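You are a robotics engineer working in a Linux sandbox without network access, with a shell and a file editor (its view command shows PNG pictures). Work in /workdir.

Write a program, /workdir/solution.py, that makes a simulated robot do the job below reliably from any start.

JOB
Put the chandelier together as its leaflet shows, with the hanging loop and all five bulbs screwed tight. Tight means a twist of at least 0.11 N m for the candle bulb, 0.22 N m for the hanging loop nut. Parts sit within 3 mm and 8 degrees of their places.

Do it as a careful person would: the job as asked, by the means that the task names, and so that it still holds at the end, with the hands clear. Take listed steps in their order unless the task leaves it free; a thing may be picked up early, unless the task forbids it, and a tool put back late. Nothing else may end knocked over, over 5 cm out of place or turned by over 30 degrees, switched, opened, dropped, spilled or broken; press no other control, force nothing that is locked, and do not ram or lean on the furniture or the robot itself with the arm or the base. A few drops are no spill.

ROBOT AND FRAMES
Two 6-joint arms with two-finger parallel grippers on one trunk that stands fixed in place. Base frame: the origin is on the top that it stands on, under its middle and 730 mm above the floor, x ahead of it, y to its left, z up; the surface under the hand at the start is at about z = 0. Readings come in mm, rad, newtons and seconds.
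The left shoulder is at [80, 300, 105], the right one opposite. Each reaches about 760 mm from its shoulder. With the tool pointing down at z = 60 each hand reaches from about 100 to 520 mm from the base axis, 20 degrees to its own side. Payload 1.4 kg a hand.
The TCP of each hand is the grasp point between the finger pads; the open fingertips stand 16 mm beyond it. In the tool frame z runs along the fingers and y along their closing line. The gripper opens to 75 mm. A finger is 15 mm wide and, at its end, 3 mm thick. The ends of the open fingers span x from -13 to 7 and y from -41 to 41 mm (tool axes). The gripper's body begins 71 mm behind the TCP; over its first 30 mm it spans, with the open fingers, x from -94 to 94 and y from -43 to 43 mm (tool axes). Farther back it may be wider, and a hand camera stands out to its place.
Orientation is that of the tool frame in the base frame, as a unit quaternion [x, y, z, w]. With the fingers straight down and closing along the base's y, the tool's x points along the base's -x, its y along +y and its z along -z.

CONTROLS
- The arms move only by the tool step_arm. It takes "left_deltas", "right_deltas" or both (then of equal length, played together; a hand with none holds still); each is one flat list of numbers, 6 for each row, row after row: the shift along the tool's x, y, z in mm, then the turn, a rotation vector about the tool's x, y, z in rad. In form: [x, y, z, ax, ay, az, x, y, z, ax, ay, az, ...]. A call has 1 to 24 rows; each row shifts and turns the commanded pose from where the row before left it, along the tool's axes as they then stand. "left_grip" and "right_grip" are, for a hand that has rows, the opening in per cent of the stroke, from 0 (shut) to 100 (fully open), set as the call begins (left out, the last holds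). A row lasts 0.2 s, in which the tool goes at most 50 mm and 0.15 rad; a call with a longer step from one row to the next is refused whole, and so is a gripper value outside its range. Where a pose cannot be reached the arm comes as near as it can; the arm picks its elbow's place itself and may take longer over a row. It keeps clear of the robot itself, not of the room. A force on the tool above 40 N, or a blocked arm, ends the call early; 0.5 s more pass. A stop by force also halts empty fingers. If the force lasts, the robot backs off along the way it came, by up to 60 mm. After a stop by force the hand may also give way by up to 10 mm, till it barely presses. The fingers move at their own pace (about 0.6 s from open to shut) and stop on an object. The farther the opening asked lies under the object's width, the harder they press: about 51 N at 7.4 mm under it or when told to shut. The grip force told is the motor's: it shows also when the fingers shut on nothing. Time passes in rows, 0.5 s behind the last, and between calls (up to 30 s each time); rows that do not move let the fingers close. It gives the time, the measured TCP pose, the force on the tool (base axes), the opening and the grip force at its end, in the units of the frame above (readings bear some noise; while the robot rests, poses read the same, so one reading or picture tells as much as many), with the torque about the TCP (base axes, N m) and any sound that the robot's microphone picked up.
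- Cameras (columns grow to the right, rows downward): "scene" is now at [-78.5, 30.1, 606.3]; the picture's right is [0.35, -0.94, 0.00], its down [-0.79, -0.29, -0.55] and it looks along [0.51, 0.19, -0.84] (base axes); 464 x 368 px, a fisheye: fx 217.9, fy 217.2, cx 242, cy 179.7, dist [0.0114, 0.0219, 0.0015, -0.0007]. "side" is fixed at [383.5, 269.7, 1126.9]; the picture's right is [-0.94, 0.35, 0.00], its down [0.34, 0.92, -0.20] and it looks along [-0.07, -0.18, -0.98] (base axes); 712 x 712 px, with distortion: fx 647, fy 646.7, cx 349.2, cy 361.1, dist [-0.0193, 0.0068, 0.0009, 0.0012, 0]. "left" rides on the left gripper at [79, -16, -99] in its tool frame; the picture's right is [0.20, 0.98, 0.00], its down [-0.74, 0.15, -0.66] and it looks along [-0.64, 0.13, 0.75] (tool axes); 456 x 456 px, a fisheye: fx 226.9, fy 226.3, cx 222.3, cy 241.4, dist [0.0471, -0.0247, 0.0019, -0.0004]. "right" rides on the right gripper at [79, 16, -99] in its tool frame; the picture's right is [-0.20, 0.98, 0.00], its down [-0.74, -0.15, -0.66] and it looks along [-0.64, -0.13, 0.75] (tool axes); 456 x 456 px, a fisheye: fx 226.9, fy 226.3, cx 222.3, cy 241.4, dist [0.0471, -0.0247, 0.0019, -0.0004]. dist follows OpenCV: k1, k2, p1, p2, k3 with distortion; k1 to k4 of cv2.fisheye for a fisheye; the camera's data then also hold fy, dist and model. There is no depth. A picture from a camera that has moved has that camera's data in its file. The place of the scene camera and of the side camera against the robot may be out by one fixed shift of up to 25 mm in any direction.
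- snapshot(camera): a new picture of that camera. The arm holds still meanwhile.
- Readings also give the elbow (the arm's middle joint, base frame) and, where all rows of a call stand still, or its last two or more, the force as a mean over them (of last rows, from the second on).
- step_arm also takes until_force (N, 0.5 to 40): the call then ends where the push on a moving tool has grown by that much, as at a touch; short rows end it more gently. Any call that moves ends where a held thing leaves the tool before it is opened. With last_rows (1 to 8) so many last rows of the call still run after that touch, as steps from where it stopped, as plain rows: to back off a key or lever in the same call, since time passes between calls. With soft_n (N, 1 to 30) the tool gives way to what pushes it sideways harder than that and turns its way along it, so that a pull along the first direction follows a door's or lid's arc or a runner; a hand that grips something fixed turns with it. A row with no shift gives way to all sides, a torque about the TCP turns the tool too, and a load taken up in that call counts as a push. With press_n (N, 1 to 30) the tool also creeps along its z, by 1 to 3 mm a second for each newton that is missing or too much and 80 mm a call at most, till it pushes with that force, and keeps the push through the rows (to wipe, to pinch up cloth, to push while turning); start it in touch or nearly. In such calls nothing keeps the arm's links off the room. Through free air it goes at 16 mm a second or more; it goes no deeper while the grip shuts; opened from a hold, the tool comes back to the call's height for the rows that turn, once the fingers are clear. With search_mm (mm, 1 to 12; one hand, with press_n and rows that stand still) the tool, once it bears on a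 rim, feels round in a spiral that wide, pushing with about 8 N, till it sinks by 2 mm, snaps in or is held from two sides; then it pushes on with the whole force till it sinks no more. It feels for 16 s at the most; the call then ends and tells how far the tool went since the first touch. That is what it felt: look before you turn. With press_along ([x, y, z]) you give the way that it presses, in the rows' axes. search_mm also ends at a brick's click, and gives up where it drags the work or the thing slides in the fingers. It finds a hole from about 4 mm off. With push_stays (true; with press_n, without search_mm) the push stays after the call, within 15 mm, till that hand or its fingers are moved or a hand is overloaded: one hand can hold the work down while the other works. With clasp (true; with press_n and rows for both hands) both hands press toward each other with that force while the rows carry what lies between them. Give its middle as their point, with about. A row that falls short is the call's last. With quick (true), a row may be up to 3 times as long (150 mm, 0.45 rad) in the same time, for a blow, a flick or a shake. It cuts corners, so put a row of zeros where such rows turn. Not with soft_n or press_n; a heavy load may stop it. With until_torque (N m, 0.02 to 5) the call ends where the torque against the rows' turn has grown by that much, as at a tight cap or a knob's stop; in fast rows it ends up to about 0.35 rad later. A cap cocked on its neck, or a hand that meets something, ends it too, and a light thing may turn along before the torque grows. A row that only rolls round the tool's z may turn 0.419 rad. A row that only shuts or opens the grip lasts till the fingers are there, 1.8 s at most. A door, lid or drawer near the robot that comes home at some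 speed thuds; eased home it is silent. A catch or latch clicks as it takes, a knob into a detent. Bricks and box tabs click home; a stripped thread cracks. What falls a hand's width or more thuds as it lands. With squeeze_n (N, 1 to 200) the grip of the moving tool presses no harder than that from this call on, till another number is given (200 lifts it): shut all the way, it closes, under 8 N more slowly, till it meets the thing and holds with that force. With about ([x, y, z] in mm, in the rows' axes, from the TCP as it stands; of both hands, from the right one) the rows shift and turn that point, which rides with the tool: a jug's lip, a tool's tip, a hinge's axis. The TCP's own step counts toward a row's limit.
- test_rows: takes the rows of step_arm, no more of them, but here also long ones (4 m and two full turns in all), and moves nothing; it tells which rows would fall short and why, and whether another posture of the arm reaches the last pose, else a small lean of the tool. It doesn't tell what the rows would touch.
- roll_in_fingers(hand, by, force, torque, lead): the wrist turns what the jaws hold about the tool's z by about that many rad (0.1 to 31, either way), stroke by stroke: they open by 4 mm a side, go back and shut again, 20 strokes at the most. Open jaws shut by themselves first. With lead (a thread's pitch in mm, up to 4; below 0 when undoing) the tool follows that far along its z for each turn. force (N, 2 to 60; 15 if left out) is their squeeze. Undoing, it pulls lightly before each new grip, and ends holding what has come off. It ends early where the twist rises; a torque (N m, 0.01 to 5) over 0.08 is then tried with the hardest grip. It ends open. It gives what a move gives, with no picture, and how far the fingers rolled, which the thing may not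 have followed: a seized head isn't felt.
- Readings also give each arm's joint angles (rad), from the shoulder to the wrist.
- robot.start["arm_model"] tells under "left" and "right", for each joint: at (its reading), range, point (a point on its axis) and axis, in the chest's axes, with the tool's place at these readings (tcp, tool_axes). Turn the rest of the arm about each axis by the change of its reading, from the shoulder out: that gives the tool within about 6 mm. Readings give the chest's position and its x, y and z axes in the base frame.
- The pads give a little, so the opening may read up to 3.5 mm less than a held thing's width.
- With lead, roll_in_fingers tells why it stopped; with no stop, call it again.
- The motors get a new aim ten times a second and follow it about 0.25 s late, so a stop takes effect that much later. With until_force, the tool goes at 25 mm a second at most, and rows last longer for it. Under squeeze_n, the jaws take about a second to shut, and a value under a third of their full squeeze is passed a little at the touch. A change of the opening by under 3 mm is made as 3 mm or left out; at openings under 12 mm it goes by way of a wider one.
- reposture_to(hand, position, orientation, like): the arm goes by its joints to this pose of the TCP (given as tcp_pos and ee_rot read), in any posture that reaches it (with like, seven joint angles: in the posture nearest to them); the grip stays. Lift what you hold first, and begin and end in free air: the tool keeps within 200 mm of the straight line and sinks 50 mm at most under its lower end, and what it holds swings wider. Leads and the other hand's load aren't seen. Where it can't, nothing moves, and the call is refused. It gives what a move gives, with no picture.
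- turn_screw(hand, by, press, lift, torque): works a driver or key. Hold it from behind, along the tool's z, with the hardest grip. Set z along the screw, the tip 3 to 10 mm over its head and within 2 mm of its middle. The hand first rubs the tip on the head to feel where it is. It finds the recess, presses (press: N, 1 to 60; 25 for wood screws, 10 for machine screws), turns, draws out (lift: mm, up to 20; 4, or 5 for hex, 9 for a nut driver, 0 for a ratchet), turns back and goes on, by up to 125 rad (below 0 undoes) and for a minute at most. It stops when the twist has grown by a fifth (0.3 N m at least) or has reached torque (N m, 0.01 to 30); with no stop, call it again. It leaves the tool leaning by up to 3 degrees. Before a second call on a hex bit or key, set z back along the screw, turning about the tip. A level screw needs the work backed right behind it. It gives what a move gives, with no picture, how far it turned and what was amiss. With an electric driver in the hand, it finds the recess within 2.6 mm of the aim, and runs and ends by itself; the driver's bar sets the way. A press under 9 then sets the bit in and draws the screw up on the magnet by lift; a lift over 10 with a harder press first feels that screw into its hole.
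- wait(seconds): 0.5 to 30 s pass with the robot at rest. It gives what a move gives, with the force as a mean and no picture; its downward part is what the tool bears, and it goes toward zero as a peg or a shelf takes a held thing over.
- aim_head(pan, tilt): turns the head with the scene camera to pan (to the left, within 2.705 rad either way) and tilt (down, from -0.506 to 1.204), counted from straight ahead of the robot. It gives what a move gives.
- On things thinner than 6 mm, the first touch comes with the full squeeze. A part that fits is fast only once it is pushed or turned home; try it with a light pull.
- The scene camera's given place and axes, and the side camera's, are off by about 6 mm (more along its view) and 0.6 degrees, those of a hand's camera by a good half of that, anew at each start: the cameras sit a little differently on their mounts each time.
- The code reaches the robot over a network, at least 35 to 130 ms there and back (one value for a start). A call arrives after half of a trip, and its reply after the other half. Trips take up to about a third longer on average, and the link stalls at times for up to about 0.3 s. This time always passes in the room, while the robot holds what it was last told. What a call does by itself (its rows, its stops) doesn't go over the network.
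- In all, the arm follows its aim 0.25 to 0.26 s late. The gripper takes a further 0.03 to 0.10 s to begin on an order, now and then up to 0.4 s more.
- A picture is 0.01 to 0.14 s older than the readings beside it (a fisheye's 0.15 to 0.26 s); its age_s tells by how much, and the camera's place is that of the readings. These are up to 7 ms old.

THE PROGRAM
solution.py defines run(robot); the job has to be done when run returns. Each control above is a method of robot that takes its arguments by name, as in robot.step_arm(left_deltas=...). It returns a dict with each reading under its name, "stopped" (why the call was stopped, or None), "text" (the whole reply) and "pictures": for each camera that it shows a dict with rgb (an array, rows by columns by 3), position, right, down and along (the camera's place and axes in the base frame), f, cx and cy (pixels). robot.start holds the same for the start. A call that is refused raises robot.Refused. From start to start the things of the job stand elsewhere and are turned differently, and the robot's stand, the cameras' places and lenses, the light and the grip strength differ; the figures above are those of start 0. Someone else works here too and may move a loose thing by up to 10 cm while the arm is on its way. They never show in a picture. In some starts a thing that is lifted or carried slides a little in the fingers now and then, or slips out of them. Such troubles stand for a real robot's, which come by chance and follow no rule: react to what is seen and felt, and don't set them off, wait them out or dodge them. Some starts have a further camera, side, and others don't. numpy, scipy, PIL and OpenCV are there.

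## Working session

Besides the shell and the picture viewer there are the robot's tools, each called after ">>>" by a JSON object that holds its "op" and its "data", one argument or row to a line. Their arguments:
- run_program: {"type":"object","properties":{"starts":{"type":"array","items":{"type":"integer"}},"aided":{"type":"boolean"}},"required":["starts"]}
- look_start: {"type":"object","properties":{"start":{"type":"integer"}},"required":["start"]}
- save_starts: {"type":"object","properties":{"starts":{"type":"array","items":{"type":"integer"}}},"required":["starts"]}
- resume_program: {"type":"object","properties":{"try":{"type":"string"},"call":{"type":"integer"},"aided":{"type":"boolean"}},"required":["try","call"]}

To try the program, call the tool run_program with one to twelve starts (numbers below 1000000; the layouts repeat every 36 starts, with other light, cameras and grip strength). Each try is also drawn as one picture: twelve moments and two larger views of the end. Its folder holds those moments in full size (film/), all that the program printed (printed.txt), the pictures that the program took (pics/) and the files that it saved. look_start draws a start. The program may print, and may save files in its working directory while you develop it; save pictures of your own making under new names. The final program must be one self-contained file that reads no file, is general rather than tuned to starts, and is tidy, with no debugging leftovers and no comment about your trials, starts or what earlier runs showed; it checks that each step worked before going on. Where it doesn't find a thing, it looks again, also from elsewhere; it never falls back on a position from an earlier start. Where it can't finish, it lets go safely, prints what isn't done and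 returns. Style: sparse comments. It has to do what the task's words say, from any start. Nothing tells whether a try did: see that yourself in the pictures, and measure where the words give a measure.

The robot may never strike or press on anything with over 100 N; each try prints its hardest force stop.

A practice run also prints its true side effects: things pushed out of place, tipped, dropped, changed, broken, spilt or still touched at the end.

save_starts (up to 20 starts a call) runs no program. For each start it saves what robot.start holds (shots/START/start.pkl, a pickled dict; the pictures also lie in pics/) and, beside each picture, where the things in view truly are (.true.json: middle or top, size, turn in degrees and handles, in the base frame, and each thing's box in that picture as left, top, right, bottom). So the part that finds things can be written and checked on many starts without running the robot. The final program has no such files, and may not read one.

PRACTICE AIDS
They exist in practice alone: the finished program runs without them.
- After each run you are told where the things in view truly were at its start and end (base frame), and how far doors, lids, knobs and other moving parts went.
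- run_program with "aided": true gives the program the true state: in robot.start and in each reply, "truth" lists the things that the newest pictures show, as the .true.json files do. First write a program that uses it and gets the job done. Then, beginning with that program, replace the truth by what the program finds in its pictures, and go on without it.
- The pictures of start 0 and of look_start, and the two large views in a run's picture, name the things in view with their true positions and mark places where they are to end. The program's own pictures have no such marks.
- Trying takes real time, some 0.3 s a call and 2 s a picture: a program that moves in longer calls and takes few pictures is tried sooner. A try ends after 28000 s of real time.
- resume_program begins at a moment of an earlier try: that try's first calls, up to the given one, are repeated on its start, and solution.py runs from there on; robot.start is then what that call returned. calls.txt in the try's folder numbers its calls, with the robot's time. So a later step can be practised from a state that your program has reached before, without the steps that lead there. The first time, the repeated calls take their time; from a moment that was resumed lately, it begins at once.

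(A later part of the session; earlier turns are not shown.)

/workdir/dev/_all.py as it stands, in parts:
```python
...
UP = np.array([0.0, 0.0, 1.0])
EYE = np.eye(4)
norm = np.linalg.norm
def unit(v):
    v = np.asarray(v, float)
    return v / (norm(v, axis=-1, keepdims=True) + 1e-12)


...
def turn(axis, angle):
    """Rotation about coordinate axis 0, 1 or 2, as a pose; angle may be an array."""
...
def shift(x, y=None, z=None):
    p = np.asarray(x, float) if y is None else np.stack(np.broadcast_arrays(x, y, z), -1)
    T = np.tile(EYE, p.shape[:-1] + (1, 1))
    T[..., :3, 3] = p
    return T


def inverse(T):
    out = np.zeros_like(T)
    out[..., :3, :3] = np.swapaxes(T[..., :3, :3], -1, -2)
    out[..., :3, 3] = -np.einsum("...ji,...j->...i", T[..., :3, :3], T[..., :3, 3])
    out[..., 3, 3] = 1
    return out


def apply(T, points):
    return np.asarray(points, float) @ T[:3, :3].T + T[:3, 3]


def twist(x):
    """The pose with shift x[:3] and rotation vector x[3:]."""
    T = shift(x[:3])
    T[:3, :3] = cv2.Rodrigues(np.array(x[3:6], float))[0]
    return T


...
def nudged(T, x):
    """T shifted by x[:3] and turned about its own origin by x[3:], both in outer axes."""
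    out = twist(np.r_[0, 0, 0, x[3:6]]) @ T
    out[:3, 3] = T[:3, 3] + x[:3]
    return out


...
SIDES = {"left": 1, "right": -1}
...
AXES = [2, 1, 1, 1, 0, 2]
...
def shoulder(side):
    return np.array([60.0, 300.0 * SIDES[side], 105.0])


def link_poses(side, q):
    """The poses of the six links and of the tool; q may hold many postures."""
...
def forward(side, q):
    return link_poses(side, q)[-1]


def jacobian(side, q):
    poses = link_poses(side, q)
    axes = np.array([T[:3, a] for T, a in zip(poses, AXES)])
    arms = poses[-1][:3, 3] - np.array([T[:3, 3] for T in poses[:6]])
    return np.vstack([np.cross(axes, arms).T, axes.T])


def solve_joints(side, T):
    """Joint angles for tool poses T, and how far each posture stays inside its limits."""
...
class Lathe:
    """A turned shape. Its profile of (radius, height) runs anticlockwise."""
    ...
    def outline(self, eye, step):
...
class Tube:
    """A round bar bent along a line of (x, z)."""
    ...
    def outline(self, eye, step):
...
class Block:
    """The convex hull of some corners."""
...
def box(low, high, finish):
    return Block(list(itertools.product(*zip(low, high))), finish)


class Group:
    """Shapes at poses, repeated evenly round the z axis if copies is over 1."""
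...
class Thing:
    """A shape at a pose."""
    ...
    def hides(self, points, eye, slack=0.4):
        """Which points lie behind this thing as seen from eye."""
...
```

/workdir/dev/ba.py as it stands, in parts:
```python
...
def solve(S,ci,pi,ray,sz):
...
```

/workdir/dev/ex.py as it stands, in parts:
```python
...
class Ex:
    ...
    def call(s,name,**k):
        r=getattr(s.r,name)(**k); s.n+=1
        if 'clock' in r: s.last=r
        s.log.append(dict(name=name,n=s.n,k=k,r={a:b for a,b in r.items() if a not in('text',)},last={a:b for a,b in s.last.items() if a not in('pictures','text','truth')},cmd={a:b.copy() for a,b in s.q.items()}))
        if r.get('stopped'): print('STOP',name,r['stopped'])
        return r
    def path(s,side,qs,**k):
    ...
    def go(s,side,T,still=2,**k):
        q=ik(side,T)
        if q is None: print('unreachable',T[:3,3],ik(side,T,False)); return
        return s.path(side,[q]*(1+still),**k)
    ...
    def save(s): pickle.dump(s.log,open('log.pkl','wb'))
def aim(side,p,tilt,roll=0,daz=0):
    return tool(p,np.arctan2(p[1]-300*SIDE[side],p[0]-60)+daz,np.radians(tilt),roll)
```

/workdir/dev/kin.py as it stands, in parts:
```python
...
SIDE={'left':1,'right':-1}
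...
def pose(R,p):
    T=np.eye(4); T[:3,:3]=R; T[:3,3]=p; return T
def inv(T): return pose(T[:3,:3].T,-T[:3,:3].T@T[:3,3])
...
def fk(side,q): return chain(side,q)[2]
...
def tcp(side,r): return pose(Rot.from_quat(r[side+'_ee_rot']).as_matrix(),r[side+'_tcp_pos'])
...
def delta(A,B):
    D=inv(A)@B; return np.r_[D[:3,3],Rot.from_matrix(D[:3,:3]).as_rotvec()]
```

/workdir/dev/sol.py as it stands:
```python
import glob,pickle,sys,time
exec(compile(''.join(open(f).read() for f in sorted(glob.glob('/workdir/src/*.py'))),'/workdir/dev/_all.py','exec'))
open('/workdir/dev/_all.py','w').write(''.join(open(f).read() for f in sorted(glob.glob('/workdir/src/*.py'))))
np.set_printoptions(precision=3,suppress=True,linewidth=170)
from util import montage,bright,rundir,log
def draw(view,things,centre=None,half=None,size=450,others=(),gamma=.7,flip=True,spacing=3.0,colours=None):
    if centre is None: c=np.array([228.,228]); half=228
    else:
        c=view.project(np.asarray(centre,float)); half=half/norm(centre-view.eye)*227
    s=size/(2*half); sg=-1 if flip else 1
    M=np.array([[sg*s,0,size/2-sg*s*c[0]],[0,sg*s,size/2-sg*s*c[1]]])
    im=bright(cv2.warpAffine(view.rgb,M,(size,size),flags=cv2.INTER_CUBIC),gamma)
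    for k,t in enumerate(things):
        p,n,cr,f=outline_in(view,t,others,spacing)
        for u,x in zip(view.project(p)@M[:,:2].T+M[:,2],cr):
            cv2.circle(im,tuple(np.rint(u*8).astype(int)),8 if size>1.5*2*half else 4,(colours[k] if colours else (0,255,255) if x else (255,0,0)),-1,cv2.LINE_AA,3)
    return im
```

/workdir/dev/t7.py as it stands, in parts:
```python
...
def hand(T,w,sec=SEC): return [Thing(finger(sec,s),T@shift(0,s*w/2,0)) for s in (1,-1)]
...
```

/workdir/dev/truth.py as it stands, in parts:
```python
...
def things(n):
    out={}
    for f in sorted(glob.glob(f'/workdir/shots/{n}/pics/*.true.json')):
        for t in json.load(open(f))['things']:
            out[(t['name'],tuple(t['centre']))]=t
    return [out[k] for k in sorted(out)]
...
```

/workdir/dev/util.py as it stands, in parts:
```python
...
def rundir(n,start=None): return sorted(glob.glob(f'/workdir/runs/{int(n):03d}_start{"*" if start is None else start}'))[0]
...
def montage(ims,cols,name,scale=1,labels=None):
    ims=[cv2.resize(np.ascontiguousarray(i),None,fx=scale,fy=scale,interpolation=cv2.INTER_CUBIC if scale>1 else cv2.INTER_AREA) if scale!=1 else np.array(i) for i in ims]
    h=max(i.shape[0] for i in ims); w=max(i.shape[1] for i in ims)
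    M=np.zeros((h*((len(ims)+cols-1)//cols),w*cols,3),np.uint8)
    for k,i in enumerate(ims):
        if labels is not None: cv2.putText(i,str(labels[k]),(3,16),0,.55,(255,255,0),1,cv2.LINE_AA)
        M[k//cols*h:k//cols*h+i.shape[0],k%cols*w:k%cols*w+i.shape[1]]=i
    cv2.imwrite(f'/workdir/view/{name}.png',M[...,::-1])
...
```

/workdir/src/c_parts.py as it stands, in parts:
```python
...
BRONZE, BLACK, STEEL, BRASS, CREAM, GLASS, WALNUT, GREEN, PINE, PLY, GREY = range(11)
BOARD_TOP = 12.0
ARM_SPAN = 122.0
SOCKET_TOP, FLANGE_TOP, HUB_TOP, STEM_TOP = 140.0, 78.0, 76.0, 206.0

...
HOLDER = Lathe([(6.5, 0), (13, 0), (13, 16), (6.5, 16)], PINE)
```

```bash
cd /workdir; python3 - <<'E'
s=open('src/c_parts.py').read()
a=s.index('SOCKET_TOP,'); b=s.index('NUT =')
s=s[:a]+'''SOCKET_TOP, COLLAR_TOP, HUB_TOP, STEM_TOP = 140.0, 80.0, 76.0, 206.0

HUB = Lathe([(0, 10.6), (12.4, 19), (23.9, 35), (30, 48), (30, 68.5), (19, 76), (0, 76)], BRONZE)
STEM = Lathe([(0, 76), (4.8, 76), (4.8, 204.5), (3.5, 206), (0, 206)], STEEL)
SOCKET = Lathe([(0, 80), (9.8, 80), (9.8, 140), (7.5, 140), (5.5, 138), (5.5, 128), (0, 128)], BLACK)
COLLAR = Lathe([(0, 69.5), (4.7, 69.5), (14, 76.3), (14, 80), (0, 80)], BRONZE)
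BOW = Tube([(29.2, 59.6), (36.8, 61.5), (44.3, 61.5), (51.1, 55.6), (55.3, 44), (59.6, 29.9), (66, 17.1), (73.8, 8.1),
            (83.7, 4.3), (94.6, 4.1), (105.1, 8.2), (113.6, 17.2), (119.4, 30.6), (121.9, 45.7), (122, 70)], 3.9, BRONZE)
FRAME = Group([(HUB, EYE), (STEM, EYE),
               (Group([(SOCKET, shift(ARM_SPAN, 0, 0)), (COLLAR, shift(ARM_SPAN, 0, 0)), (BOW, EYE)], 5), EYE)])

'''+s[b:]
s=s.rstrip('\n')+'''

# Sections of a finger: z, its span in x, its outer face, and its inner face at both ends of the span.
FINGER_SECTIONS = [(16, -4.7, 6.2, 3.6, 0, 0), (0.7, -18.2, 5.2, 4.1, 0, 0.1), (-47, -58.9, 7.6, 21.4, 2.6, 1.1),
                   (-62, -80, 5.9, 24, 3.9, 2)]
FINGERS = {sign: Group([(Block([(x, sign * y, z) for z, x0, x1, outer, y0, y1 in pair
                                for x, y in ((x0, y0), (x0, outer), (x1, y1), (x1, outer))], GREY), EYE)
                        for pair in zip(FINGER_SECTIONS, FINGER_SECTIONS[1:])]) for sign in (1, -1)}
PALM = Group([(box((-94, -62, -70), (8, 62, -60), GREY), EYE), (box((-88, -46, -92), (3, 46, -70), GREY), EYE),
              (Lathe([(0, -200), (31, -200), (31, -92), (0, -92)], GREY), shift(-44, 0, 0))])


def hand_things(tool, opening):
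    return [Thing(FINGERS[sign], tool @ shift(0, sign * opening / 2, 0)) for sign in (1, -1)] + [Thing(PALM, tool)]


'''
open('src/c_parts.py','w').write(s)
E
cat > src/d_vision.py <<'E'
# ---------------------------------------------------------------- pictures and edges

LENS_RADIUS = 256
LINEAR = ((np.arange(256) / 255) ** 2.2).astype(np.float32)
RANDOM = np.random.default_rng(0)

# Per finish: mean and spread of warmth, tint and lightness, relative to the wood in the same picture.
COLOURS = np.zeros((12, 6), np.float32) + np.float32([0, 0, 0, 9, 9, 9])
COLOURS[[BRONZE, BLACK, GREY]] = [0, 0, -2, 9, 9, 0.6]


def hues(linear):
    log = np.log(linear + np.float32(0.003))
    return log @ np.float32([[1, -0.5, 0], [0, 1, 1], [-1, -0.5, 0]])


def misfit_of(colour, finish):
    """Squared distance of colours from a finish, in units of its spread."""
    return (((colour - COLOURS[finish, ..., :3]) / COLOURS[finish, ..., 3:]) ** 2).sum(-1)


class View:
    """A fisheye picture and the pose of its camera (x right, y down, z ahead)."""

    def __init__(self, picture, pose=None):
        self.rgb = np.ascontiguousarray(picture["rgb"])
        self.focal = np.array([picture["f"], picture.get("fy", picture["f"])])
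        self.middle = np.array([picture["cx"], picture["cy"]])
        self.bend = np.r_[1, picture.get("dist", [0] * 4)[:4]][::-1]
        u, _, v = np.linalg.svd(np.stack([picture[k] for k in ("right", "down", "along")], 1))
        self.told = shift(picture["position"])
        self.told[:3, :3] = u @ v
        self.pose = self.told if pose is None else pose
        self.blockers = []

    @property
    def eye(self):
        return self.pose[:3, 3]

    def project(self, points):
        p = (points - self.eye) @ self.pose[:3, :3]
        r = np.hypot(p[..., 0], p[..., 1]) + 1e-9
        theta = np.minimum(np.arctan2(r, p[..., 2]), 1.6)
        return self.middle + self.focal * p[..., :2] * (theta * np.polyval(self.bend, theta ** 2) / r)[..., None]

    def rays(self, pixels):
        p = (np.asarray(pixels, float) - self.middle) / self.focal
        r = norm(p, axis=-1)
        theta = r
        for _ in range(8):
            theta = r / np.polyval(self.bend, theta ** 2)
        local = np.concatenate([unit(p) * np.sin(theta)[..., None], np.cos(theta)[..., None]], -1)
        return local @ self.pose[:3, :3].T

    def shows(self, pixels, margin=4):
        size = np.array(self.rgb.shape[1::-1])
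        return ((pixels > margin) & (pixels < size - 1 - margin)).all(-1) & (
            norm(pixels - self.middle, axis=-1) < LENS_RADIUS - margin)

    def sees(self, points, others=()):
        seen = self.shows(self.project(points))
        for other in (*self.blockers, *others):
            if seen.any():
                seen[seen] = ~other.hides(points[seen], self.eye, -0.5)
        return seen

    def sample(self, pixels):
        """Linear light at these pixels."""
        flat = pixels.reshape(len(pixels), -1, 2).astype(np.float32)
        out = cv2.remap(cv2.LUT(self.rgb, LINEAR), flat, None, cv2.INTER_LINEAR, borderMode=cv2.BORDER_REPLICATE)
        return out.reshape(pixels.shape[:-1] + (3,))

    @cached_property
    def wood(self):
        """The colour of the work top, against which all others are judged."""
        spots = np.mgrid[130:560:18, -420:520:18, 6:7].reshape(3, -1).T
        spots = spots[self.sees(spots.astype(float))]
        if len(spots) < 20:
            return np.float32([0.9, 0.05, -1.3])
        colours = hues(self.sample(self.project(spots)))
        warm = colours[colours[:, 0] >= np.percentile(colours[:, 0], 20)]
        return np.median(warm, 0)


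def outline_in(view, thing, others=(), spacing=3.0):
    """The visible edges of thing in view, in world axes."""
    eye = view.eye
    step = max(spacing * norm(thing.centre - eye) / view.focal[0], 0.8)
    p, n, crease, finish = thing.shape.outline(apply(inverse(thing.pose), eye), step)
    p, n = apply(thing.pose, p), n @ thing.pose[:3, :3].T
    keep = np.flatnonzero(view.sees(p, [o for o in others if o is not thing]))
    keep = keep[~thing.hides(p[keep], eye)]
    return p[keep], n[keep], crease[keep], finish[keep]


class Edges:
    """Edge strength across a thing's predicted outline, at offsets of up to reach pixels."""

    def __init__(self, view, thing, reach, others=(), spacing=3.0):
        self.view, self.thing = view, thing
        self.points, self.normals, self.crease, self.finish = outline_in(view, thing, others, spacing)
        self.scale = norm(self.points - view.eye, axis=1) / view.focal[0]
        reach = np.ceil(reach * 2) / 2
        self.offsets = np.arange(-reach, reach + 0.1, 0.5)
        self.count = len(self.points)
        if not self.count:
            self.strength = self.places = np.zeros((0, len(self.offsets)))
            return
        base = view.project(self.points)
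        across = view.project(self.points + self.normals * self.scale[:, None]) - base
        lengthwise = unit(across[:, ::-1] * [1, -1])
        steps = np.arange(-reach - 2.5, reach + 2.6, 0.5)
        pixels = base[:, None] + steps[:, None] * across[:, None]
        light = view.sample(pixels[:, :, None] + np.array([-1, 0, 1])[:, None] * lengthwise[:, None, None]).mean(2)
        size = norm(light[:, 6:-2] - light[:, 2:-6], axis=-1)
        before, at, after = size[:, :-2], size[:, 1:-1], size[:, 2:]
        peak = (at >= before) & (at > after)
        self.places = self.offsets + np.clip(0.25 * (before - after) / (before - 2 * at + after - 1e-9), -0.3, 0.3)
        contrast = at / (0.004 + 0.22 * np.maximum(light[:, 3:-7], light[:, 7:-3]).mean(-1))
        colour = hues(light) - view.wood
        self.inner, self.outer = colour[:, 1:-9], colour[:, 9:-1]
        misfit = misfit_of(colour, self.finish[:, None])
        inner, outer = misfit[:, 1:-9], misfit[:, 9:-1]
        likely = 1 / (1 + (inner / 12) ** 2) / (1 + np.clip(inner - outer, 0, 20) / 3)
        likely[self.crease] = 0.4
        self.strength = peak * contrast ** 2 / (1 + contrast ** 2) * likely * view.shows(pixels[:, 5:-5], 2)

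    def rates(self, pivot):
        """Pixels of offset for a shift of the thing and a turn of it about pivot."""
        return np.c_[self.normals, np.cross(self.points - pivot, self.normals)] / self.scale[:, None]

    def score(self, moved, blur):
        """Summed strength for each row of predicted offsets."""
        table = np.pad(self.strength, ((0, 0), (1, 1))).astype(np.float32)
        sharp = table.copy()
        for k in range(1, min(int(5 * blur), len(self.offsets))):
            fade = np.float32(np.exp(-0.5 * (k / 2 / blur) ** 2))
            np.maximum(table[:, k:], fade * sharp[:, :-k], out=table[:, k:])
            np.maximum(table[:, :-k], fade * sharp[:, k:], out=table[:, :-k])
        table[:, [0, -1]] = 0
        k = np.clip((moved - self.offsets[0]) * 2 + 1.5, 0, table.shape[1] - 1).astype(int)
        return table[np.arange(self.count), k].sum(-1)

    def match(self, moved, width):
        """For predicted offsets, the misfit of the likeliest edge and its weight."""
        misfit = self.places - moved[:, None]
        weight = self.strength / (1 + (misfit / width) ** 2) ** 2
        pick = np.arange(self.count), weight.argmax(1)
        return misfit[pick], weight[pick]


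class Fit:
    """Fits unknowns with prior covariance cov to edges, from coarse to fine.

    terms_at(x, reach, spacing) gives pairs of Edges and their pixel rates per unknown.
    """

    def __init__(self, terms_at, cov, reach, trust=1.0):
        self.prior, self.trust = np.linalg.inv(cov), trust
        self.x, self.info = np.zeros(len(cov)), self.prior
        while True:
            self.terms = [t for t in terms_at(self.x, reach, 3.0 if reach < 5 else 4.5) if t[0].count]
            starts = self.guesses(cov, reach) if reach > 3.5 and self.terms else [np.zeros(len(cov))]
            widths = np.geomspace(np.clip(reach / 3, 1.2, 2.5), 1.0, 6)
            _, step, self.info = max((self.descend(s, widths) for s in starts), key=lambda r: r[0])
            self.x = self.x + step
            if reach <= 2.5:
                break
            reach = 2.5 if reach < 8 else 4.0
            cov = np.linalg.inv(self.prior + (self.info - self.prior) / 500)
        self.weights = [edges.match(rates @ step, 1.0)[1] for edges, rates in self.terms]

    def guesses(self, cov, reach):
        steps = RANDOM.standard_normal((int(12 * reach ** 2), len(cov))) @ np.linalg.cholesky(cov).T
        steps[0] = 0
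        score = sum(edges.score(steps @ rates.T, max(reach / 5, 1)) for edges, rates in self.terms)
        return [steps[0], *steps[np.argsort(-score)[:4]]]

    def descend(self, step, widths):
        for width in widths:
            info, pull, total = self.prior.copy(), -self.prior @ self.x, 0
            for edges, rates in self.terms:
                moved = rates @ step
                misfit, weight = edges.match(moved, width)
                weighted = rates.T * weight * self.trust
                info += weighted @ rates
                pull += weighted @ (misfit + moved)
                total += weight.sum()
            step = np.linalg.solve(info, pull)
        return total - 0.5 * (self.x + step) @ self.prior @ (self.x + step), step, info

    def support(self, shape=None, view=None):
        """The share of the visible outline that lies on edges, and its number of points."""
        found = [w[~e.crease] for (e, _), w in zip(self.terms, self.weights)
                 if shape in (None, e.thing.shape) and view in (None, e.view)]
        found = np.concatenate(found + [[]])
        return found.sum() / max(len(found), 1), len(found)


E
cat > src/e_model.py <<'E'
# ---------------------------------------------------------------- what the arms truly do

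ZERO, SAG, PLAY, BASE, MOUNT, LOCAL = (slice(6 * i, 6 * i + 6) for i in range(6))
USUAL_ERRORS = {
    "left": [0.012, 0.010, -0.029, 0.030, -0.013, 0.030, 0, 0.0012, 0.004, 0.001, 0.014, 0.02,
             -0.0035, -0.001, -0.0006, -0.0016, -0.002, -0.002, 0, 3.4, -2.1, 0.0035, -0.007, 0],
    "right": [0.002, -0.007, 0.016, -0.021, 0.035, -0.027, 0, 0.0014, 0, 0.009, 0.015, 0.02,
              -0.0035, -0.001, -0.0006, -0.0016, -0.002, -0.002, 0, -3.4, 2.1, 0.0015, 0.007, 0]}
ERROR_SPREAD = np.r_[[0.025] * 6, 1e-5, 0.001, 0.002, 0.005, 0.008, 0.02, [0.001] * 6,
                     2, 2, 2, [0.006] * 3, 3, 3, 3, [0.007] * 3, 0.001, 0.001, 0.0012, 0.002, 0.002, 0.002]
MASSES = [(1, 1.3, (0, 0, 132)), (2, 1.0, (122, 0, 30)), (3, 0.45, (0, 0, -44)), (4, 0.35, (0, 0, 0)),
          (5, 0.75, (-9, 0, -76))]


def load(side, q):
    """The torque of gravity on each joint, in N m."""
    poses = link_poses(side, q)
    torque = np.zeros(6)
    for link, mass, centre in MASSES:
        for j in range(link + 1):
            arm = apply(poses[link], centre) - poses[j][:3, 3]
            torque[j] += np.cross(arm, -0.00981 * mass * UP) @ poses[j][:3, AXES[j]]
    return torque


def about(pivot, point):
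    """Converts a shift of pivot and a turn about it into those of point."""
    out = np.eye(6)
    out[:3, 3:] = np.cross(point - pivot, np.eye(3))
    return out


class ArmModel:
    """Maps joint readings to true poses, given the arm's errors."""

    def __init__(self, side, mount):
        self.side, self.told_mount = side, mount
        self.errors = np.r_[USUAL_ERRORS[side], np.zeros(12)]

    @property
    def base(self):
        pivot = shift(shoulder(self.side) * [1, 1, 0])
        return pivot @ twist(self.errors[BASE]) @ inverse(pivot)

    @property
    def mount(self):
        return self.told_mount @ twist(self.errors[MOUNT])

    def deviation(self, q, strain):
        e = self.errors
        return e[ZERO] + e[SAG] * load(self.side, q) + e[PLAY] * strain + e[LOCAL]

    def tool(self, q):
        return self.base @ forward(self.side, q)

    def joints(self, tool):
        return solve_joints(self.side, inverse(self.base) @ tool)

    def camera_rates(self, q, strain, camera):
        """How the camera's pose changes with each error."""
        eye = camera[:3, 3]
        J = about(forward(self.side, q)[:3, 3], eye) @ jacobian(self.side, q)
        return np.hstack([J, J * load(self.side, q), J * strain, about(shoulder(self.side) * [1, 1, 0], eye),
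                          np.kron(np.eye(2), camera[:3, :3]), J])


class Estimate:
    """A Kalman filter over both arms' errors and the places of the frame and the board."""
    PLACES = {"left": slice(0, 36), "right": slice(36, 72), "frame": slice(72, 75), "board": slice(75, 78)}

    def __init__(self, models):
        self.models = models
        self.frame, self.board = Thing(FRAME, EYE, "frame"), Thing(BOARD, EYE, "board")
        self.found, self.last = [], {}
        self.cov = np.diag(np.r_[ERROR_SPREAD, ERROR_SPREAD, [1, 1, 0.01] * 2] ** 2)
        self.set(np.r_[models["left"].errors, models["right"].errors, np.zeros(6)])

    def set(self, x):
        self.x = x
        for side, model in self.models.items():
            model.errors = x[self.PLACES[side]]
        for thing in (self.frame, self.board):
            u, v, yaw = x[self.PLACES[thing.kind]]
            thing.pose = shift(u, v, BOARD_TOP) @ turn(2, yaw)

    def put(self, thing, place):
        self.x[self.PLACES[thing.kind]] = place
        self.set(self.x)
        if thing not in self.found:
            self.found.append(thing)

    def doubt(self, thing, mm):
        """Allows for thing having moved by about so much."""
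        k = self.PLACES[thing.kind]
        self.cov[k, k] += np.diag([mm, mm, mm / 150]) ** 2

    def travel(self, side, q):
        """The part of an arm's error that depends on its posture fades as it moves."""
        keep = np.exp(-norm(q - self.last.get(side, q)) / 0.6 - 0.03)
        self.last[side] = q
        k = np.arange(78)[self.PLACES[side]][LOCAL]
        self.x[k] *= keep
        self.cov[k] *= keep
        self.cov[:, k] *= keep
        self.cov[k, k] += (1 - keep ** 2) * ERROR_SPREAD[LOCAL] ** 2

    def pose_view(self, view):
        model = self.models[view.side]
        view.tool = model.tool(view.q + model.deviation(view.q, view.strain))
        view.pose = view.tool @ model.mount
        view.blockers = hand_things(view.tool, view.opening)

    def update(self, view, others=(), fingers=False):
        """Fits the landmarks, and if asked the fingers, to a picture. The result is not yet taken over."""
        start, arm = self.x.copy(), self.PLACES[view.side]

        def terms_at(x, reach, spacing):
            self.set(start + x)
            self.pose_view(view)
            camera = np.zeros((6, 78))
            camera[:, arm] = self.models[view.side].camera_rates(view.q, view.strain, view.pose)
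            terms = []
            for thing in self.found:
                edges = Edges(view, thing, reach, [*self.found, *others], spacing)
                rates = -edges.rates(view.eye) @ camera
                rates[:, self.PLACES[thing.kind]] = edges.rates(thing.pose[:3, 3])[:, [0, 1, 5]]
                terms.append((edges, rates))
            if fingers:
                hand, view.blockers = view.blockers, view.blockers[2:]
                mount = np.zeros((6, 78))
                mount[:, arm][:, MOUNT] = camera[:, arm][:, MOUNT]
                for thing in hand[:2]:
                    edges = Edges(view, thing, reach, hand, spacing)
                    edges.strength[edges.crease] = 0
                    terms.append((edges, -0.4 * edges.rates(view.eye) @ mount / 0.4))
                view.blockers = hand
            return terms

        rates = np.vstack([r for _, r in terms_at(0, 0.5, 12)] + [np.zeros((1, 78))])
        spread = np.sqrt(np.percentile(((rates @ self.cov) * rates).sum(1), 80))
        fit = Fit(terms_at, self.cov, np.clip(2.5 * spread + 1.5, 2.5, 18), 0.5)
        self.set(start)
        return fit

    def accept(self, view, fit):
        self.set(self.x + fit.x)
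        cov = np.linalg.inv(fit.info)
        self.cov = (cov + cov.T) / 2
        self.pose_view(view)


E
cat >> src/c_parts.py <<'E'
BOARD = HOLDER


E
cat > dev/data.py <<'E'
from sol import *
import kin,json,truth as TR
def frame_truth(n):
    t=[t for t in TR.things(n%36) if t['name']=='chandelier frame'][0]
    yaw=np.radians(t['yaw']+90); return np.r_[np.array(t['centre'][:2])-11.65*np.array([np.cos(yaw),np.sin(yaw)]),yaw]
def views_of(run,start):
    L=pickle.load(open(rundir(run,start)+'/log.pkl','rb')); st=pickle.load(open(f'/workdir/shots/{start}/start.pkl','rb'))
    models={c:ArmModel(c,inverse(kin.tcp(c,st))@View(st['pictures'][c]).told) for c in SIDES}; out=[]
    for l in L:
        if l['name']=='snapshot' and l['k']['camera'] in SIDES:
            c=l['k']['camera']; v=View(l['r']['pictures'][c]); v.side=c
            v.q=solve_joints(c,v.told@inverse(models[c].told_mount))[0]; v.cmd=l['cmd'][c]; v.strain=np.clip((v.cmd-v.q)/.012,-1,1); v.opening=l['last'][c+'_gripper_width']; out.append(v)
    return models,out
E
cat > dev/t10.py <<'E'
from data import *
for start in map(int,sys.argv[1:]):
    models,V=views_of(8,start); est=Estimate(models); est.put(est.frame,frame_truth(start)); est.doubt(est.frame,5); t=time.time(); out=[]
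    V=V[:30]
    for i,v in enumerate(V):
        est.travel(v.side,v.q); f=est.update(v,fingers=i%15<3); s=f.support(FRAME); out.append(f'{s[0]:.2f}/{s[1]}')
        if s[0]>.3 or s[1]<30: est.accept(v,f)
        else: est.pose_view(v)
    print(start,' '.join(out),'%.1fs'%(time.time()-t),est.x[72:75]-frame_truth(start))
    for c in SIDES:
        e=models[c].errors; print('  ',c,(e[ZERO]*1000).round(),(e[SAG]*1000).round(1),e[BASE][:3].round(1),(e[BASE][3:]*1000).round(),e[MOUNT][:3].round(1),(e[MOUNT][3:]*1000).round())
montage([draw(v,[est.frame],size=380) for v in V[:15]],5,'a')
E
cd dev; python3 t10.py 0 1 2 7 14 22
```

```text
0 0.76/656 0.78/710 0.72/528 0.78/460 0.73/475 0.74/397 0.71/196 0.00/0 0.00/0 0.00/0 0.00/0 0.70/413 0.00/0 0.76/388 0.66/517 0.72/531 0.69/479 0.78/85 0.71/534 0.69/310 0.78/346 0.00/0 0.00/0 0.00/0 0.00/0 0.00/0 0.80/34 0.00/0 0.78/139 0.79/181 3.6s [-3.92   4.369  0.01 ]
   left [ 17.  10. -23.  23. -16.  31.] [ 0.   0.5  3.8  4.9  9.  29.2] [ 0.9  3.4 -3. ] [  4. -22.   0.] [ 1.4 -2.9  2.1] [-2.  5.  2.]
   right [  6.  -7.  14. -19.  36. -28.] [ 0.   1.  -0.3  8.9 14.1 21.3] [-0.3 -4.1  2. ] [ 0. -5.  0.] [3.4 1.  1.8] [-2. -2. -7.]
1 0.16/767 0.14/475 0.21/454 0.10/456 0.11/646 0.68/581 0.73/415 0.00/0 0.00/0 0.00/0 0.00/0 0.76/396 0.82/25 0.75/480 0.69/537 0.72/524 0.72/460 0.00/0 0.73/552 0.76/434 0.74/345 0.00/0 0.00/0 0.00/0 0.00/0 0.00/0 0.00/0 0.00/0 0.78/40 0.00/0 3.9s [-0.329  4.039  0.012]
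   left [  7.  10. -17.  -3.  -1. -87.] [ 0.   0.5  3.7  0.3 15.3 22.7] [ 0.4 -0.2 -2.6] [  1. -12.  -0.] [ 5.   4.  10.5] [-6. -6.  2.]
   right [ 10.   0.   8. -30.   5. -19.] [ 0.   1.2 -0.2  8.6 14.7 19.9] [-0.3 -0.5  2.3] [ -0. -11.   0.] [ 4.4 -1.   6.2] [-10.   1.  -2.]
2 0.18/647 0.73/670 0.75/467 0.76/350 0.73/589 0.73/430 0.74/209 0.00/0 0.00/0 0.00/0 0.00/0 0.77/385 0.00/0 0.73/398 0.69/492 0.71/512 0.67/480 0.74/70 0.71/520 0.67/290 0.73/306 0.00/0 0.00/0 0.00/0 0.00/0 0.00/0 0.76/61 0.00/0 0.82/88 0.76/187 3.6s [ 3.543 -0.694 -0.005]
   left [ -3.  13. -34. -16. -11. -70.] [ 0.   0.2  3.7  0.9 16.6 30.7] [-0.6 -0.2 -1.5] [  2. -16.  -1.] [4.1 0.1 5.3] [-0.  1.  3.]
   right [ -0.   1.  12. -26.  -0.  27.] [ 0.   0.9 -0.1 10.  14.  16.1] [0.1 0.3 2. ] [ -1. -15.  -0.] [ 3.1  4.4 -0.3] [-3. -2. -1.]
7 0.74/692 0.77/721 0.73/497 0.79/490 0.73/509 0.74/313 0.74/159 0.00/0 0.00/0 0.00/0 0.00/0 0.76/376 0.00/0 0.74/354 0.70/511 0.73/526 0.70/478 0.77/81 0.72/533 0.72/347 0.77/342 0.00/0 0.00/0 0.00/0 0.00/0 0.00/0 0.86/25 0.00/0 0.78/144 0.76/164 3.2s [-10.483   8.367   0.017]
   left [  9.   4. -17.  53.  38.   4.] [ 0.   0.8  4.1  5.7 11.  24.6] [ 2.   0.8 -3.2] [  0. -19.  -0.] [3.1 2.3 7.4] [ 4.  3. -4.]
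   right [ 16.   5.  13.  -5.  17. -64.] [ 0.   1.  -0.3  9.6 13.1 17.7] [-0.4 -2.1  2.2] [ -4. -16.   1.] [-0.5 -1.2  2. ] [-0. -2. -4.]
14 0.73/651 0.77/705 0.64/561 0.76/434 0.74/536 0.70/374 0.72/250 0.00/0 0.00/0 0.00/0 0.71/6 0.74/482 0.07/5 0.69/390 0.67/543 0.70/523 0.70/479 0.75/62 0.70/518 0.69/405 0.78/343 0.00/0 0.00/0 0.00/0 0.00/0 0.00/0 0.73/10 0.00/0 0.79/164 0.74/137 3.6s [-0.177  4.838  0.018]
   left [ 15.  -2. -24.  19.  -4. -49.] [ 0.   0.7  4.1  2.6 12.8 16.1] [ 0.8 -0.3 -3.1] [  1. -14.   0.] [ 2.6 -0.9  1. ] [ 6. -4.  3.]
   right [ 26.  -2.   8. -41. -34. -42.] [ 0.   1.2 -0.1  8.7 11.5 16.6] [-0.7 -0.5  2. ] [ 0. -9.  1.] [ 3.6 -2.7  7.5] [-2. -6.  1.]
22 0.71/549 0.75/567 0.75/121 0.70/585 0.68/355 0.66/283 0.00/0 0.00/0 0.00/0 0.00/0 0.00/0 0.76/97 0.00/0 0.78/161 0.75/228 0.73/595 0.69/585 0.78/372 0.67/496 0.73/421 0.73/400 0.80/118 0.00/0 0.00/0 0.00/0 0.00/0 0.76/304 0.00/0 0.76/334 0.76/399 3.0s [1.804 8.007 0.013]
   left [ 24.   9. -29.  22. -13. -26.] [ 0.   0.5  3.9  5.1 13.9 18.6] [ 0.7  1.5 -2.7] [  2. -17.   1.] [-1.4  1.9  1.9] [-6. -1.  1.]
   right [  7.   1.   6. -44.  47. -25.] [ 0.   1.1 -0.5  9.8 15.  32.4] [-1.  -2.7  1.1] [ -3. -15.   0.] [-1.6  0.2 -3.4] [-1. -4.  4.]
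```

View /workdir/view/a.png

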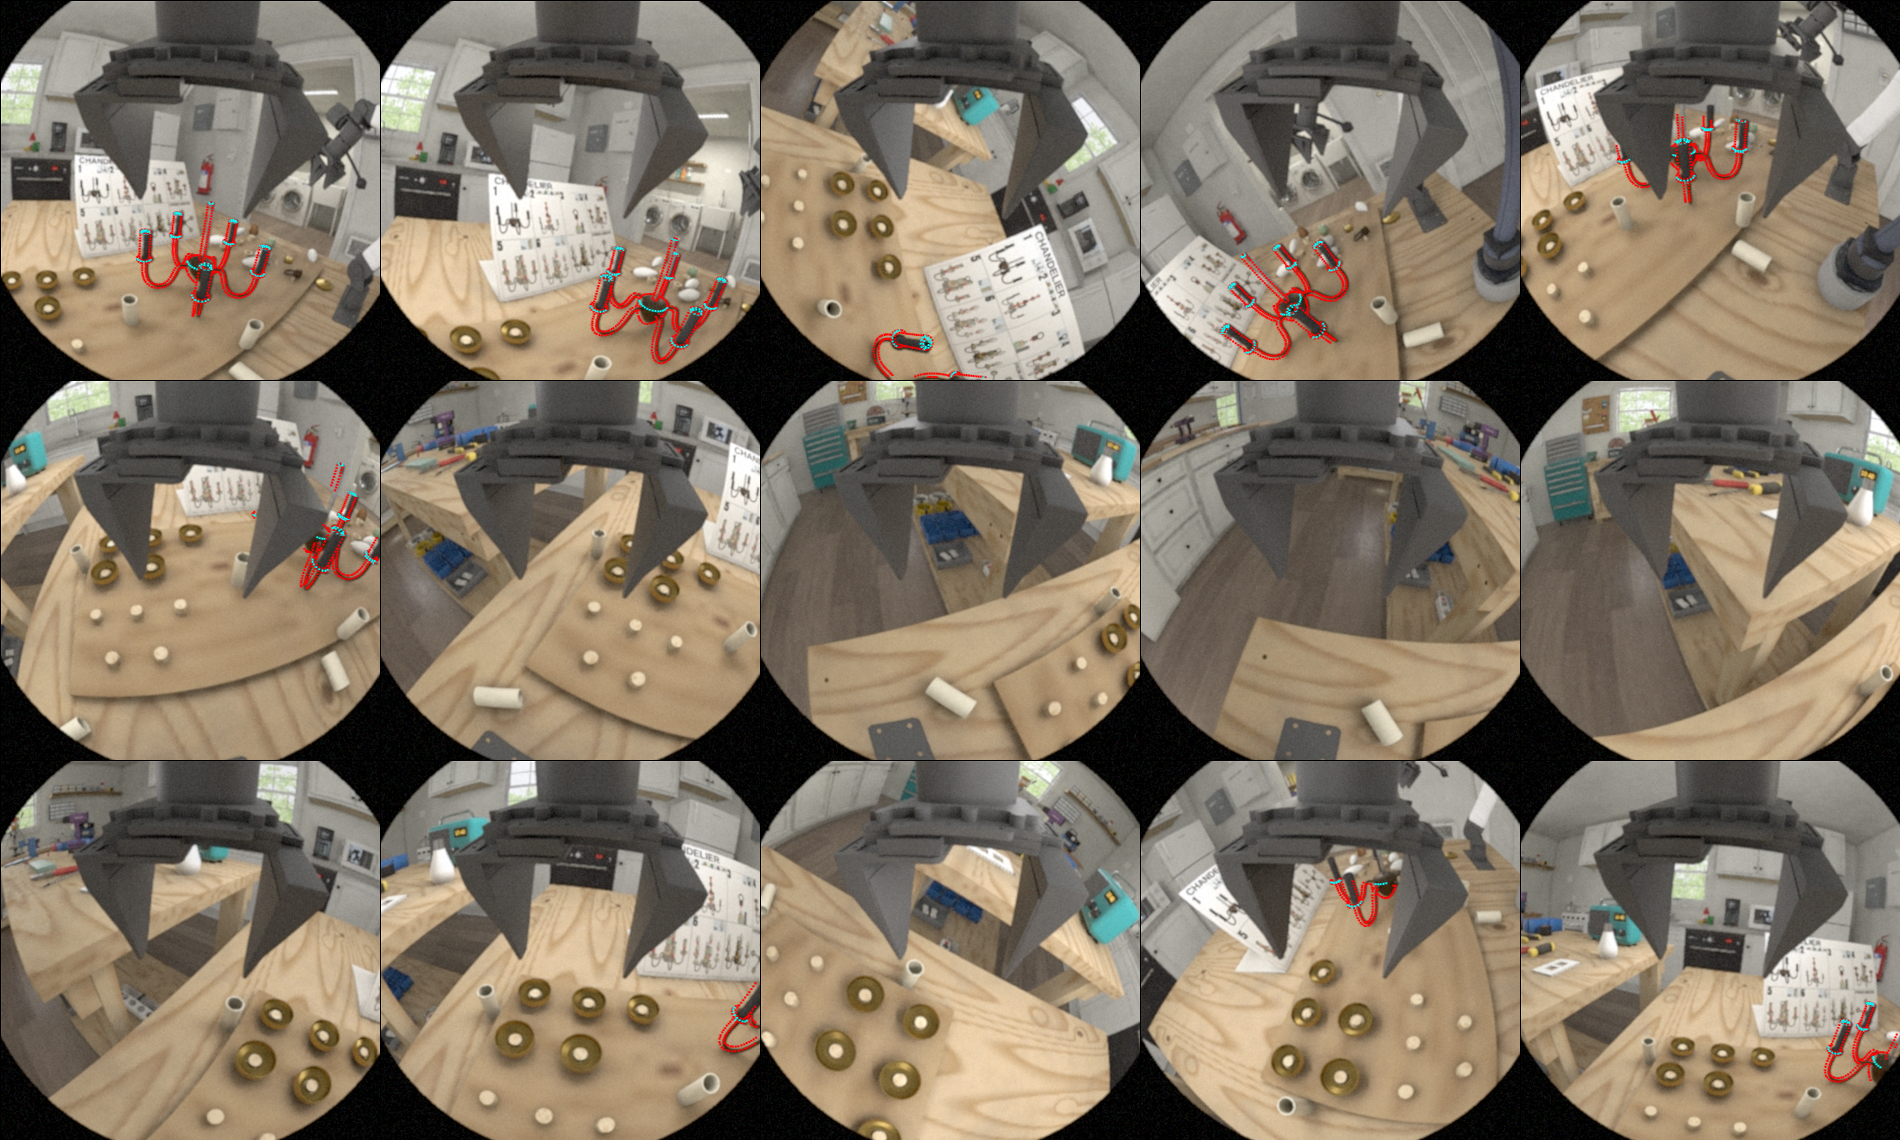

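```bash
cd /workdir/dev; cat > plot.py <<'E'
import numpy as np,cv2
COL=[(220,0,0),(0,140,0),(0,0,220),(200,130,0),(150,0,150),(0,150,150)]
def panel(series,title='',w=300,h=260):
    im=np.full((h,w,3),255,np.uint8); xs=np.concatenate([s[0] for s in series]); ys=np.concatenate([s[1] for s in series])
    x0,x1,y0,y1=xs.min(),xs.max()+1e-9,ys.min(),ys.max()+1e-9
    for k,(x,y) in enumerate(series):
        p=np.c_[(np.array(x)-x0)/(x1-x0)*(w-20)+10,h-18-(np.array(y)-y0)/(y1-y0)*(h-40)].astype(np.int32)
        cv2.polylines(im,[p],False,COL[k%6],1,cv2.LINE_AA)
        for u in p: cv2.circle(im,tuple(map(int,u)),2,COL[k%6],-1)
    cv2.putText(im,f'{title} y {y0:.3g}..{y1:.3g}',(3,13),0,.45,(0,0,0),1); cv2.putText(im,f'x {x0:.3g}..{x1:.3g}',(3,h-3),0,.4,(0,0,0),1); cv2.rectangle(im,(0,0),(w-1,h-1),(150,150,150))
    return im
E
cat > t11.py <<'E'
from data import *
from plot import panel
models,V=views_of(8,0); est=Estimate(models); est.put(est.frame,frame_truth(0)); est.doubt(est.frame,5)
for i,v in enumerate(V[:30]):
    est.travel(v.side,v.q); est.accept(v,est.update(v,fingers=i%15<3))
ims=[]
for side in SIDES:
    W=[v for v in V[30:] if v.side==side]; R=[]
    for v in W:
        est.pose_view(v)
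        P0=v.pose.copy()
        def terms(x,reach,sp):
            v.pose=nudged(P0,x); e=Edges(v,est.frame,reach,(),sp); return [(e,-e.rates(v.eye))]
        f=Fit(terms,np.diag([2,2,2,.008,.008,.008])**2,5)
        R.append(models[side].joints(nudged(P0,f.x)@inverse(models[side].mount))[0])
    R=np.array(R)*1000; Q=np.array([v.q for v in W])*1000; C=np.array([v.cmd for v in W])*1000
    ims+=[panel([(C[:,j]-C[0,j],Q[:,j]-C[0,j]),(C[:,j]-C[0,j],R[:,j]-(R-Q).mean(0)[j]-C[0,j])],f'{side} j{j+1}') for j in range(6)]
    ims+=[panel([(C[:,j]-C[0,j],R[:,j]-Q[:,j])],f'true-read j{j+1}') for j in range(6)]
montage(ims,6,'a')
E
python3 t11.py
```

```text
(no output)
```

View /workdir/view/a.png

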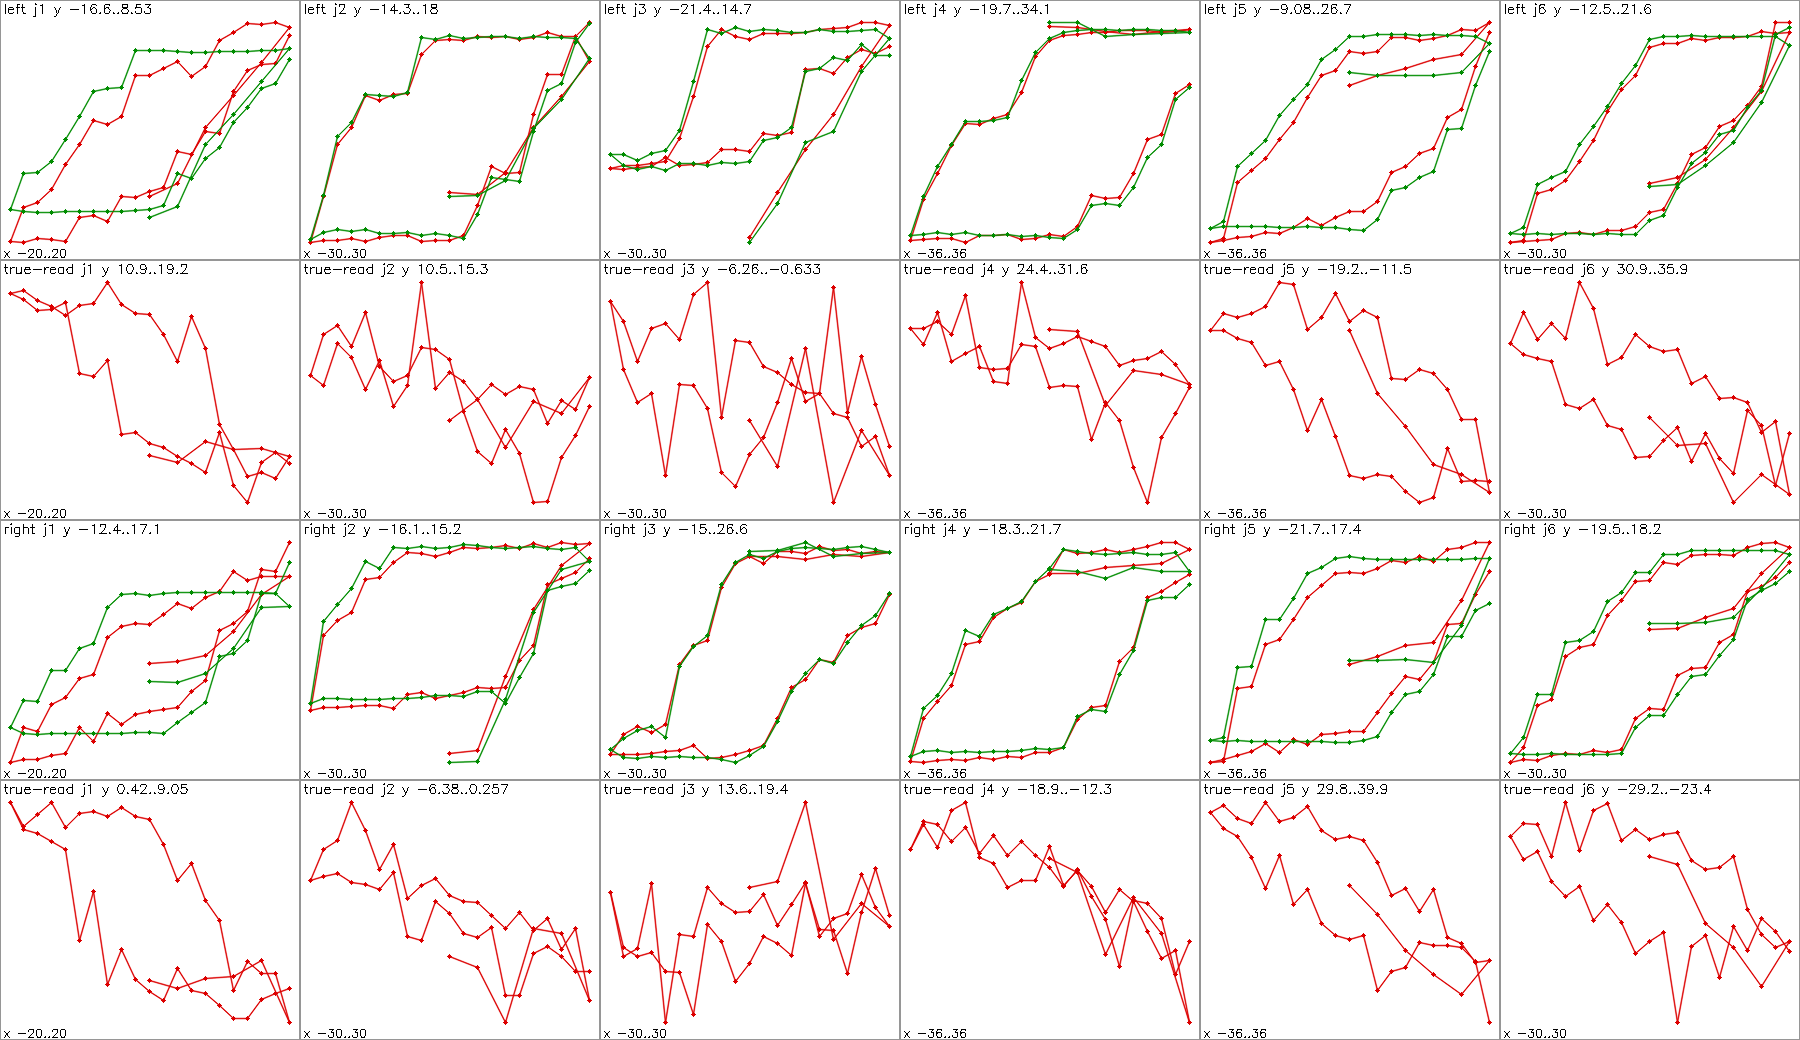

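```bash
cd /workdir
cat > solution.py <<'E'
import sys,os; sys.path.insert(0,'/workdir/dev')
from ex import *
def run(robot):
    e=Ex(robot); mode=int(os.getcwd().split('start')[1])
    def both(offs,tag):
        rows={}
        for side in SIDE:
            qs=[e.q[side]]+[q0[side]+M[side]*o/1000 for o in offs]
            rows[side+'_deltas']=np.concatenate([delta(fk(side,a),fk(side,b)) for a,b in zip(qs,qs[1:])]).tolist(); e.q[side]=qs[-1]
        e.call('step_arm',**rows); e.log[-1]['tag']=(tag,offs[-1],max(offs),min(offs))
    M={'left':np.array([1,1,1,0,0,0]),'right':np.array([0,0,0,1.3,1.3,1])}
    try:
        for side in SIDE:
            s=SIDE[side]; e.go(side,aim(side,[330,370*s,270],40),still=0); e.go(side,aim(side,[450,370*s,230],45),still=2)
        q0={s:e.q[s].copy() for s in SIDE}
        if mode==0:
            for c in range(2):
                both([-30,-60,-60],'reset')
                for u in np.arange(-30,50,1.): both([u],'up')
            both([60,90,90],'reset')
            for u in np.arange(60,-20,-1.): both([u],'down')
        else:
            for u in list(range(0,30,1))+[10]*6:
                both([-30,-50,-50],'reset'); both([u-35,u-20,u-8,u,u],'approach')
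                if u%6==0:
                    e.call('wait',seconds=3); e.log[-1]['tag']=('wait',u,u,u)
            c=0
            for a in (10,14,18,22,26,30,34):
                both([-30,-50,-50],'reset'); both([-20,0,15,15],'approach2'); both([0],'centre')
                for k in range(8): both([a+k*1.5,k*1.5,k*1.5],'pulse')
    finally: e.save()
E
```

```text
(no output)
```

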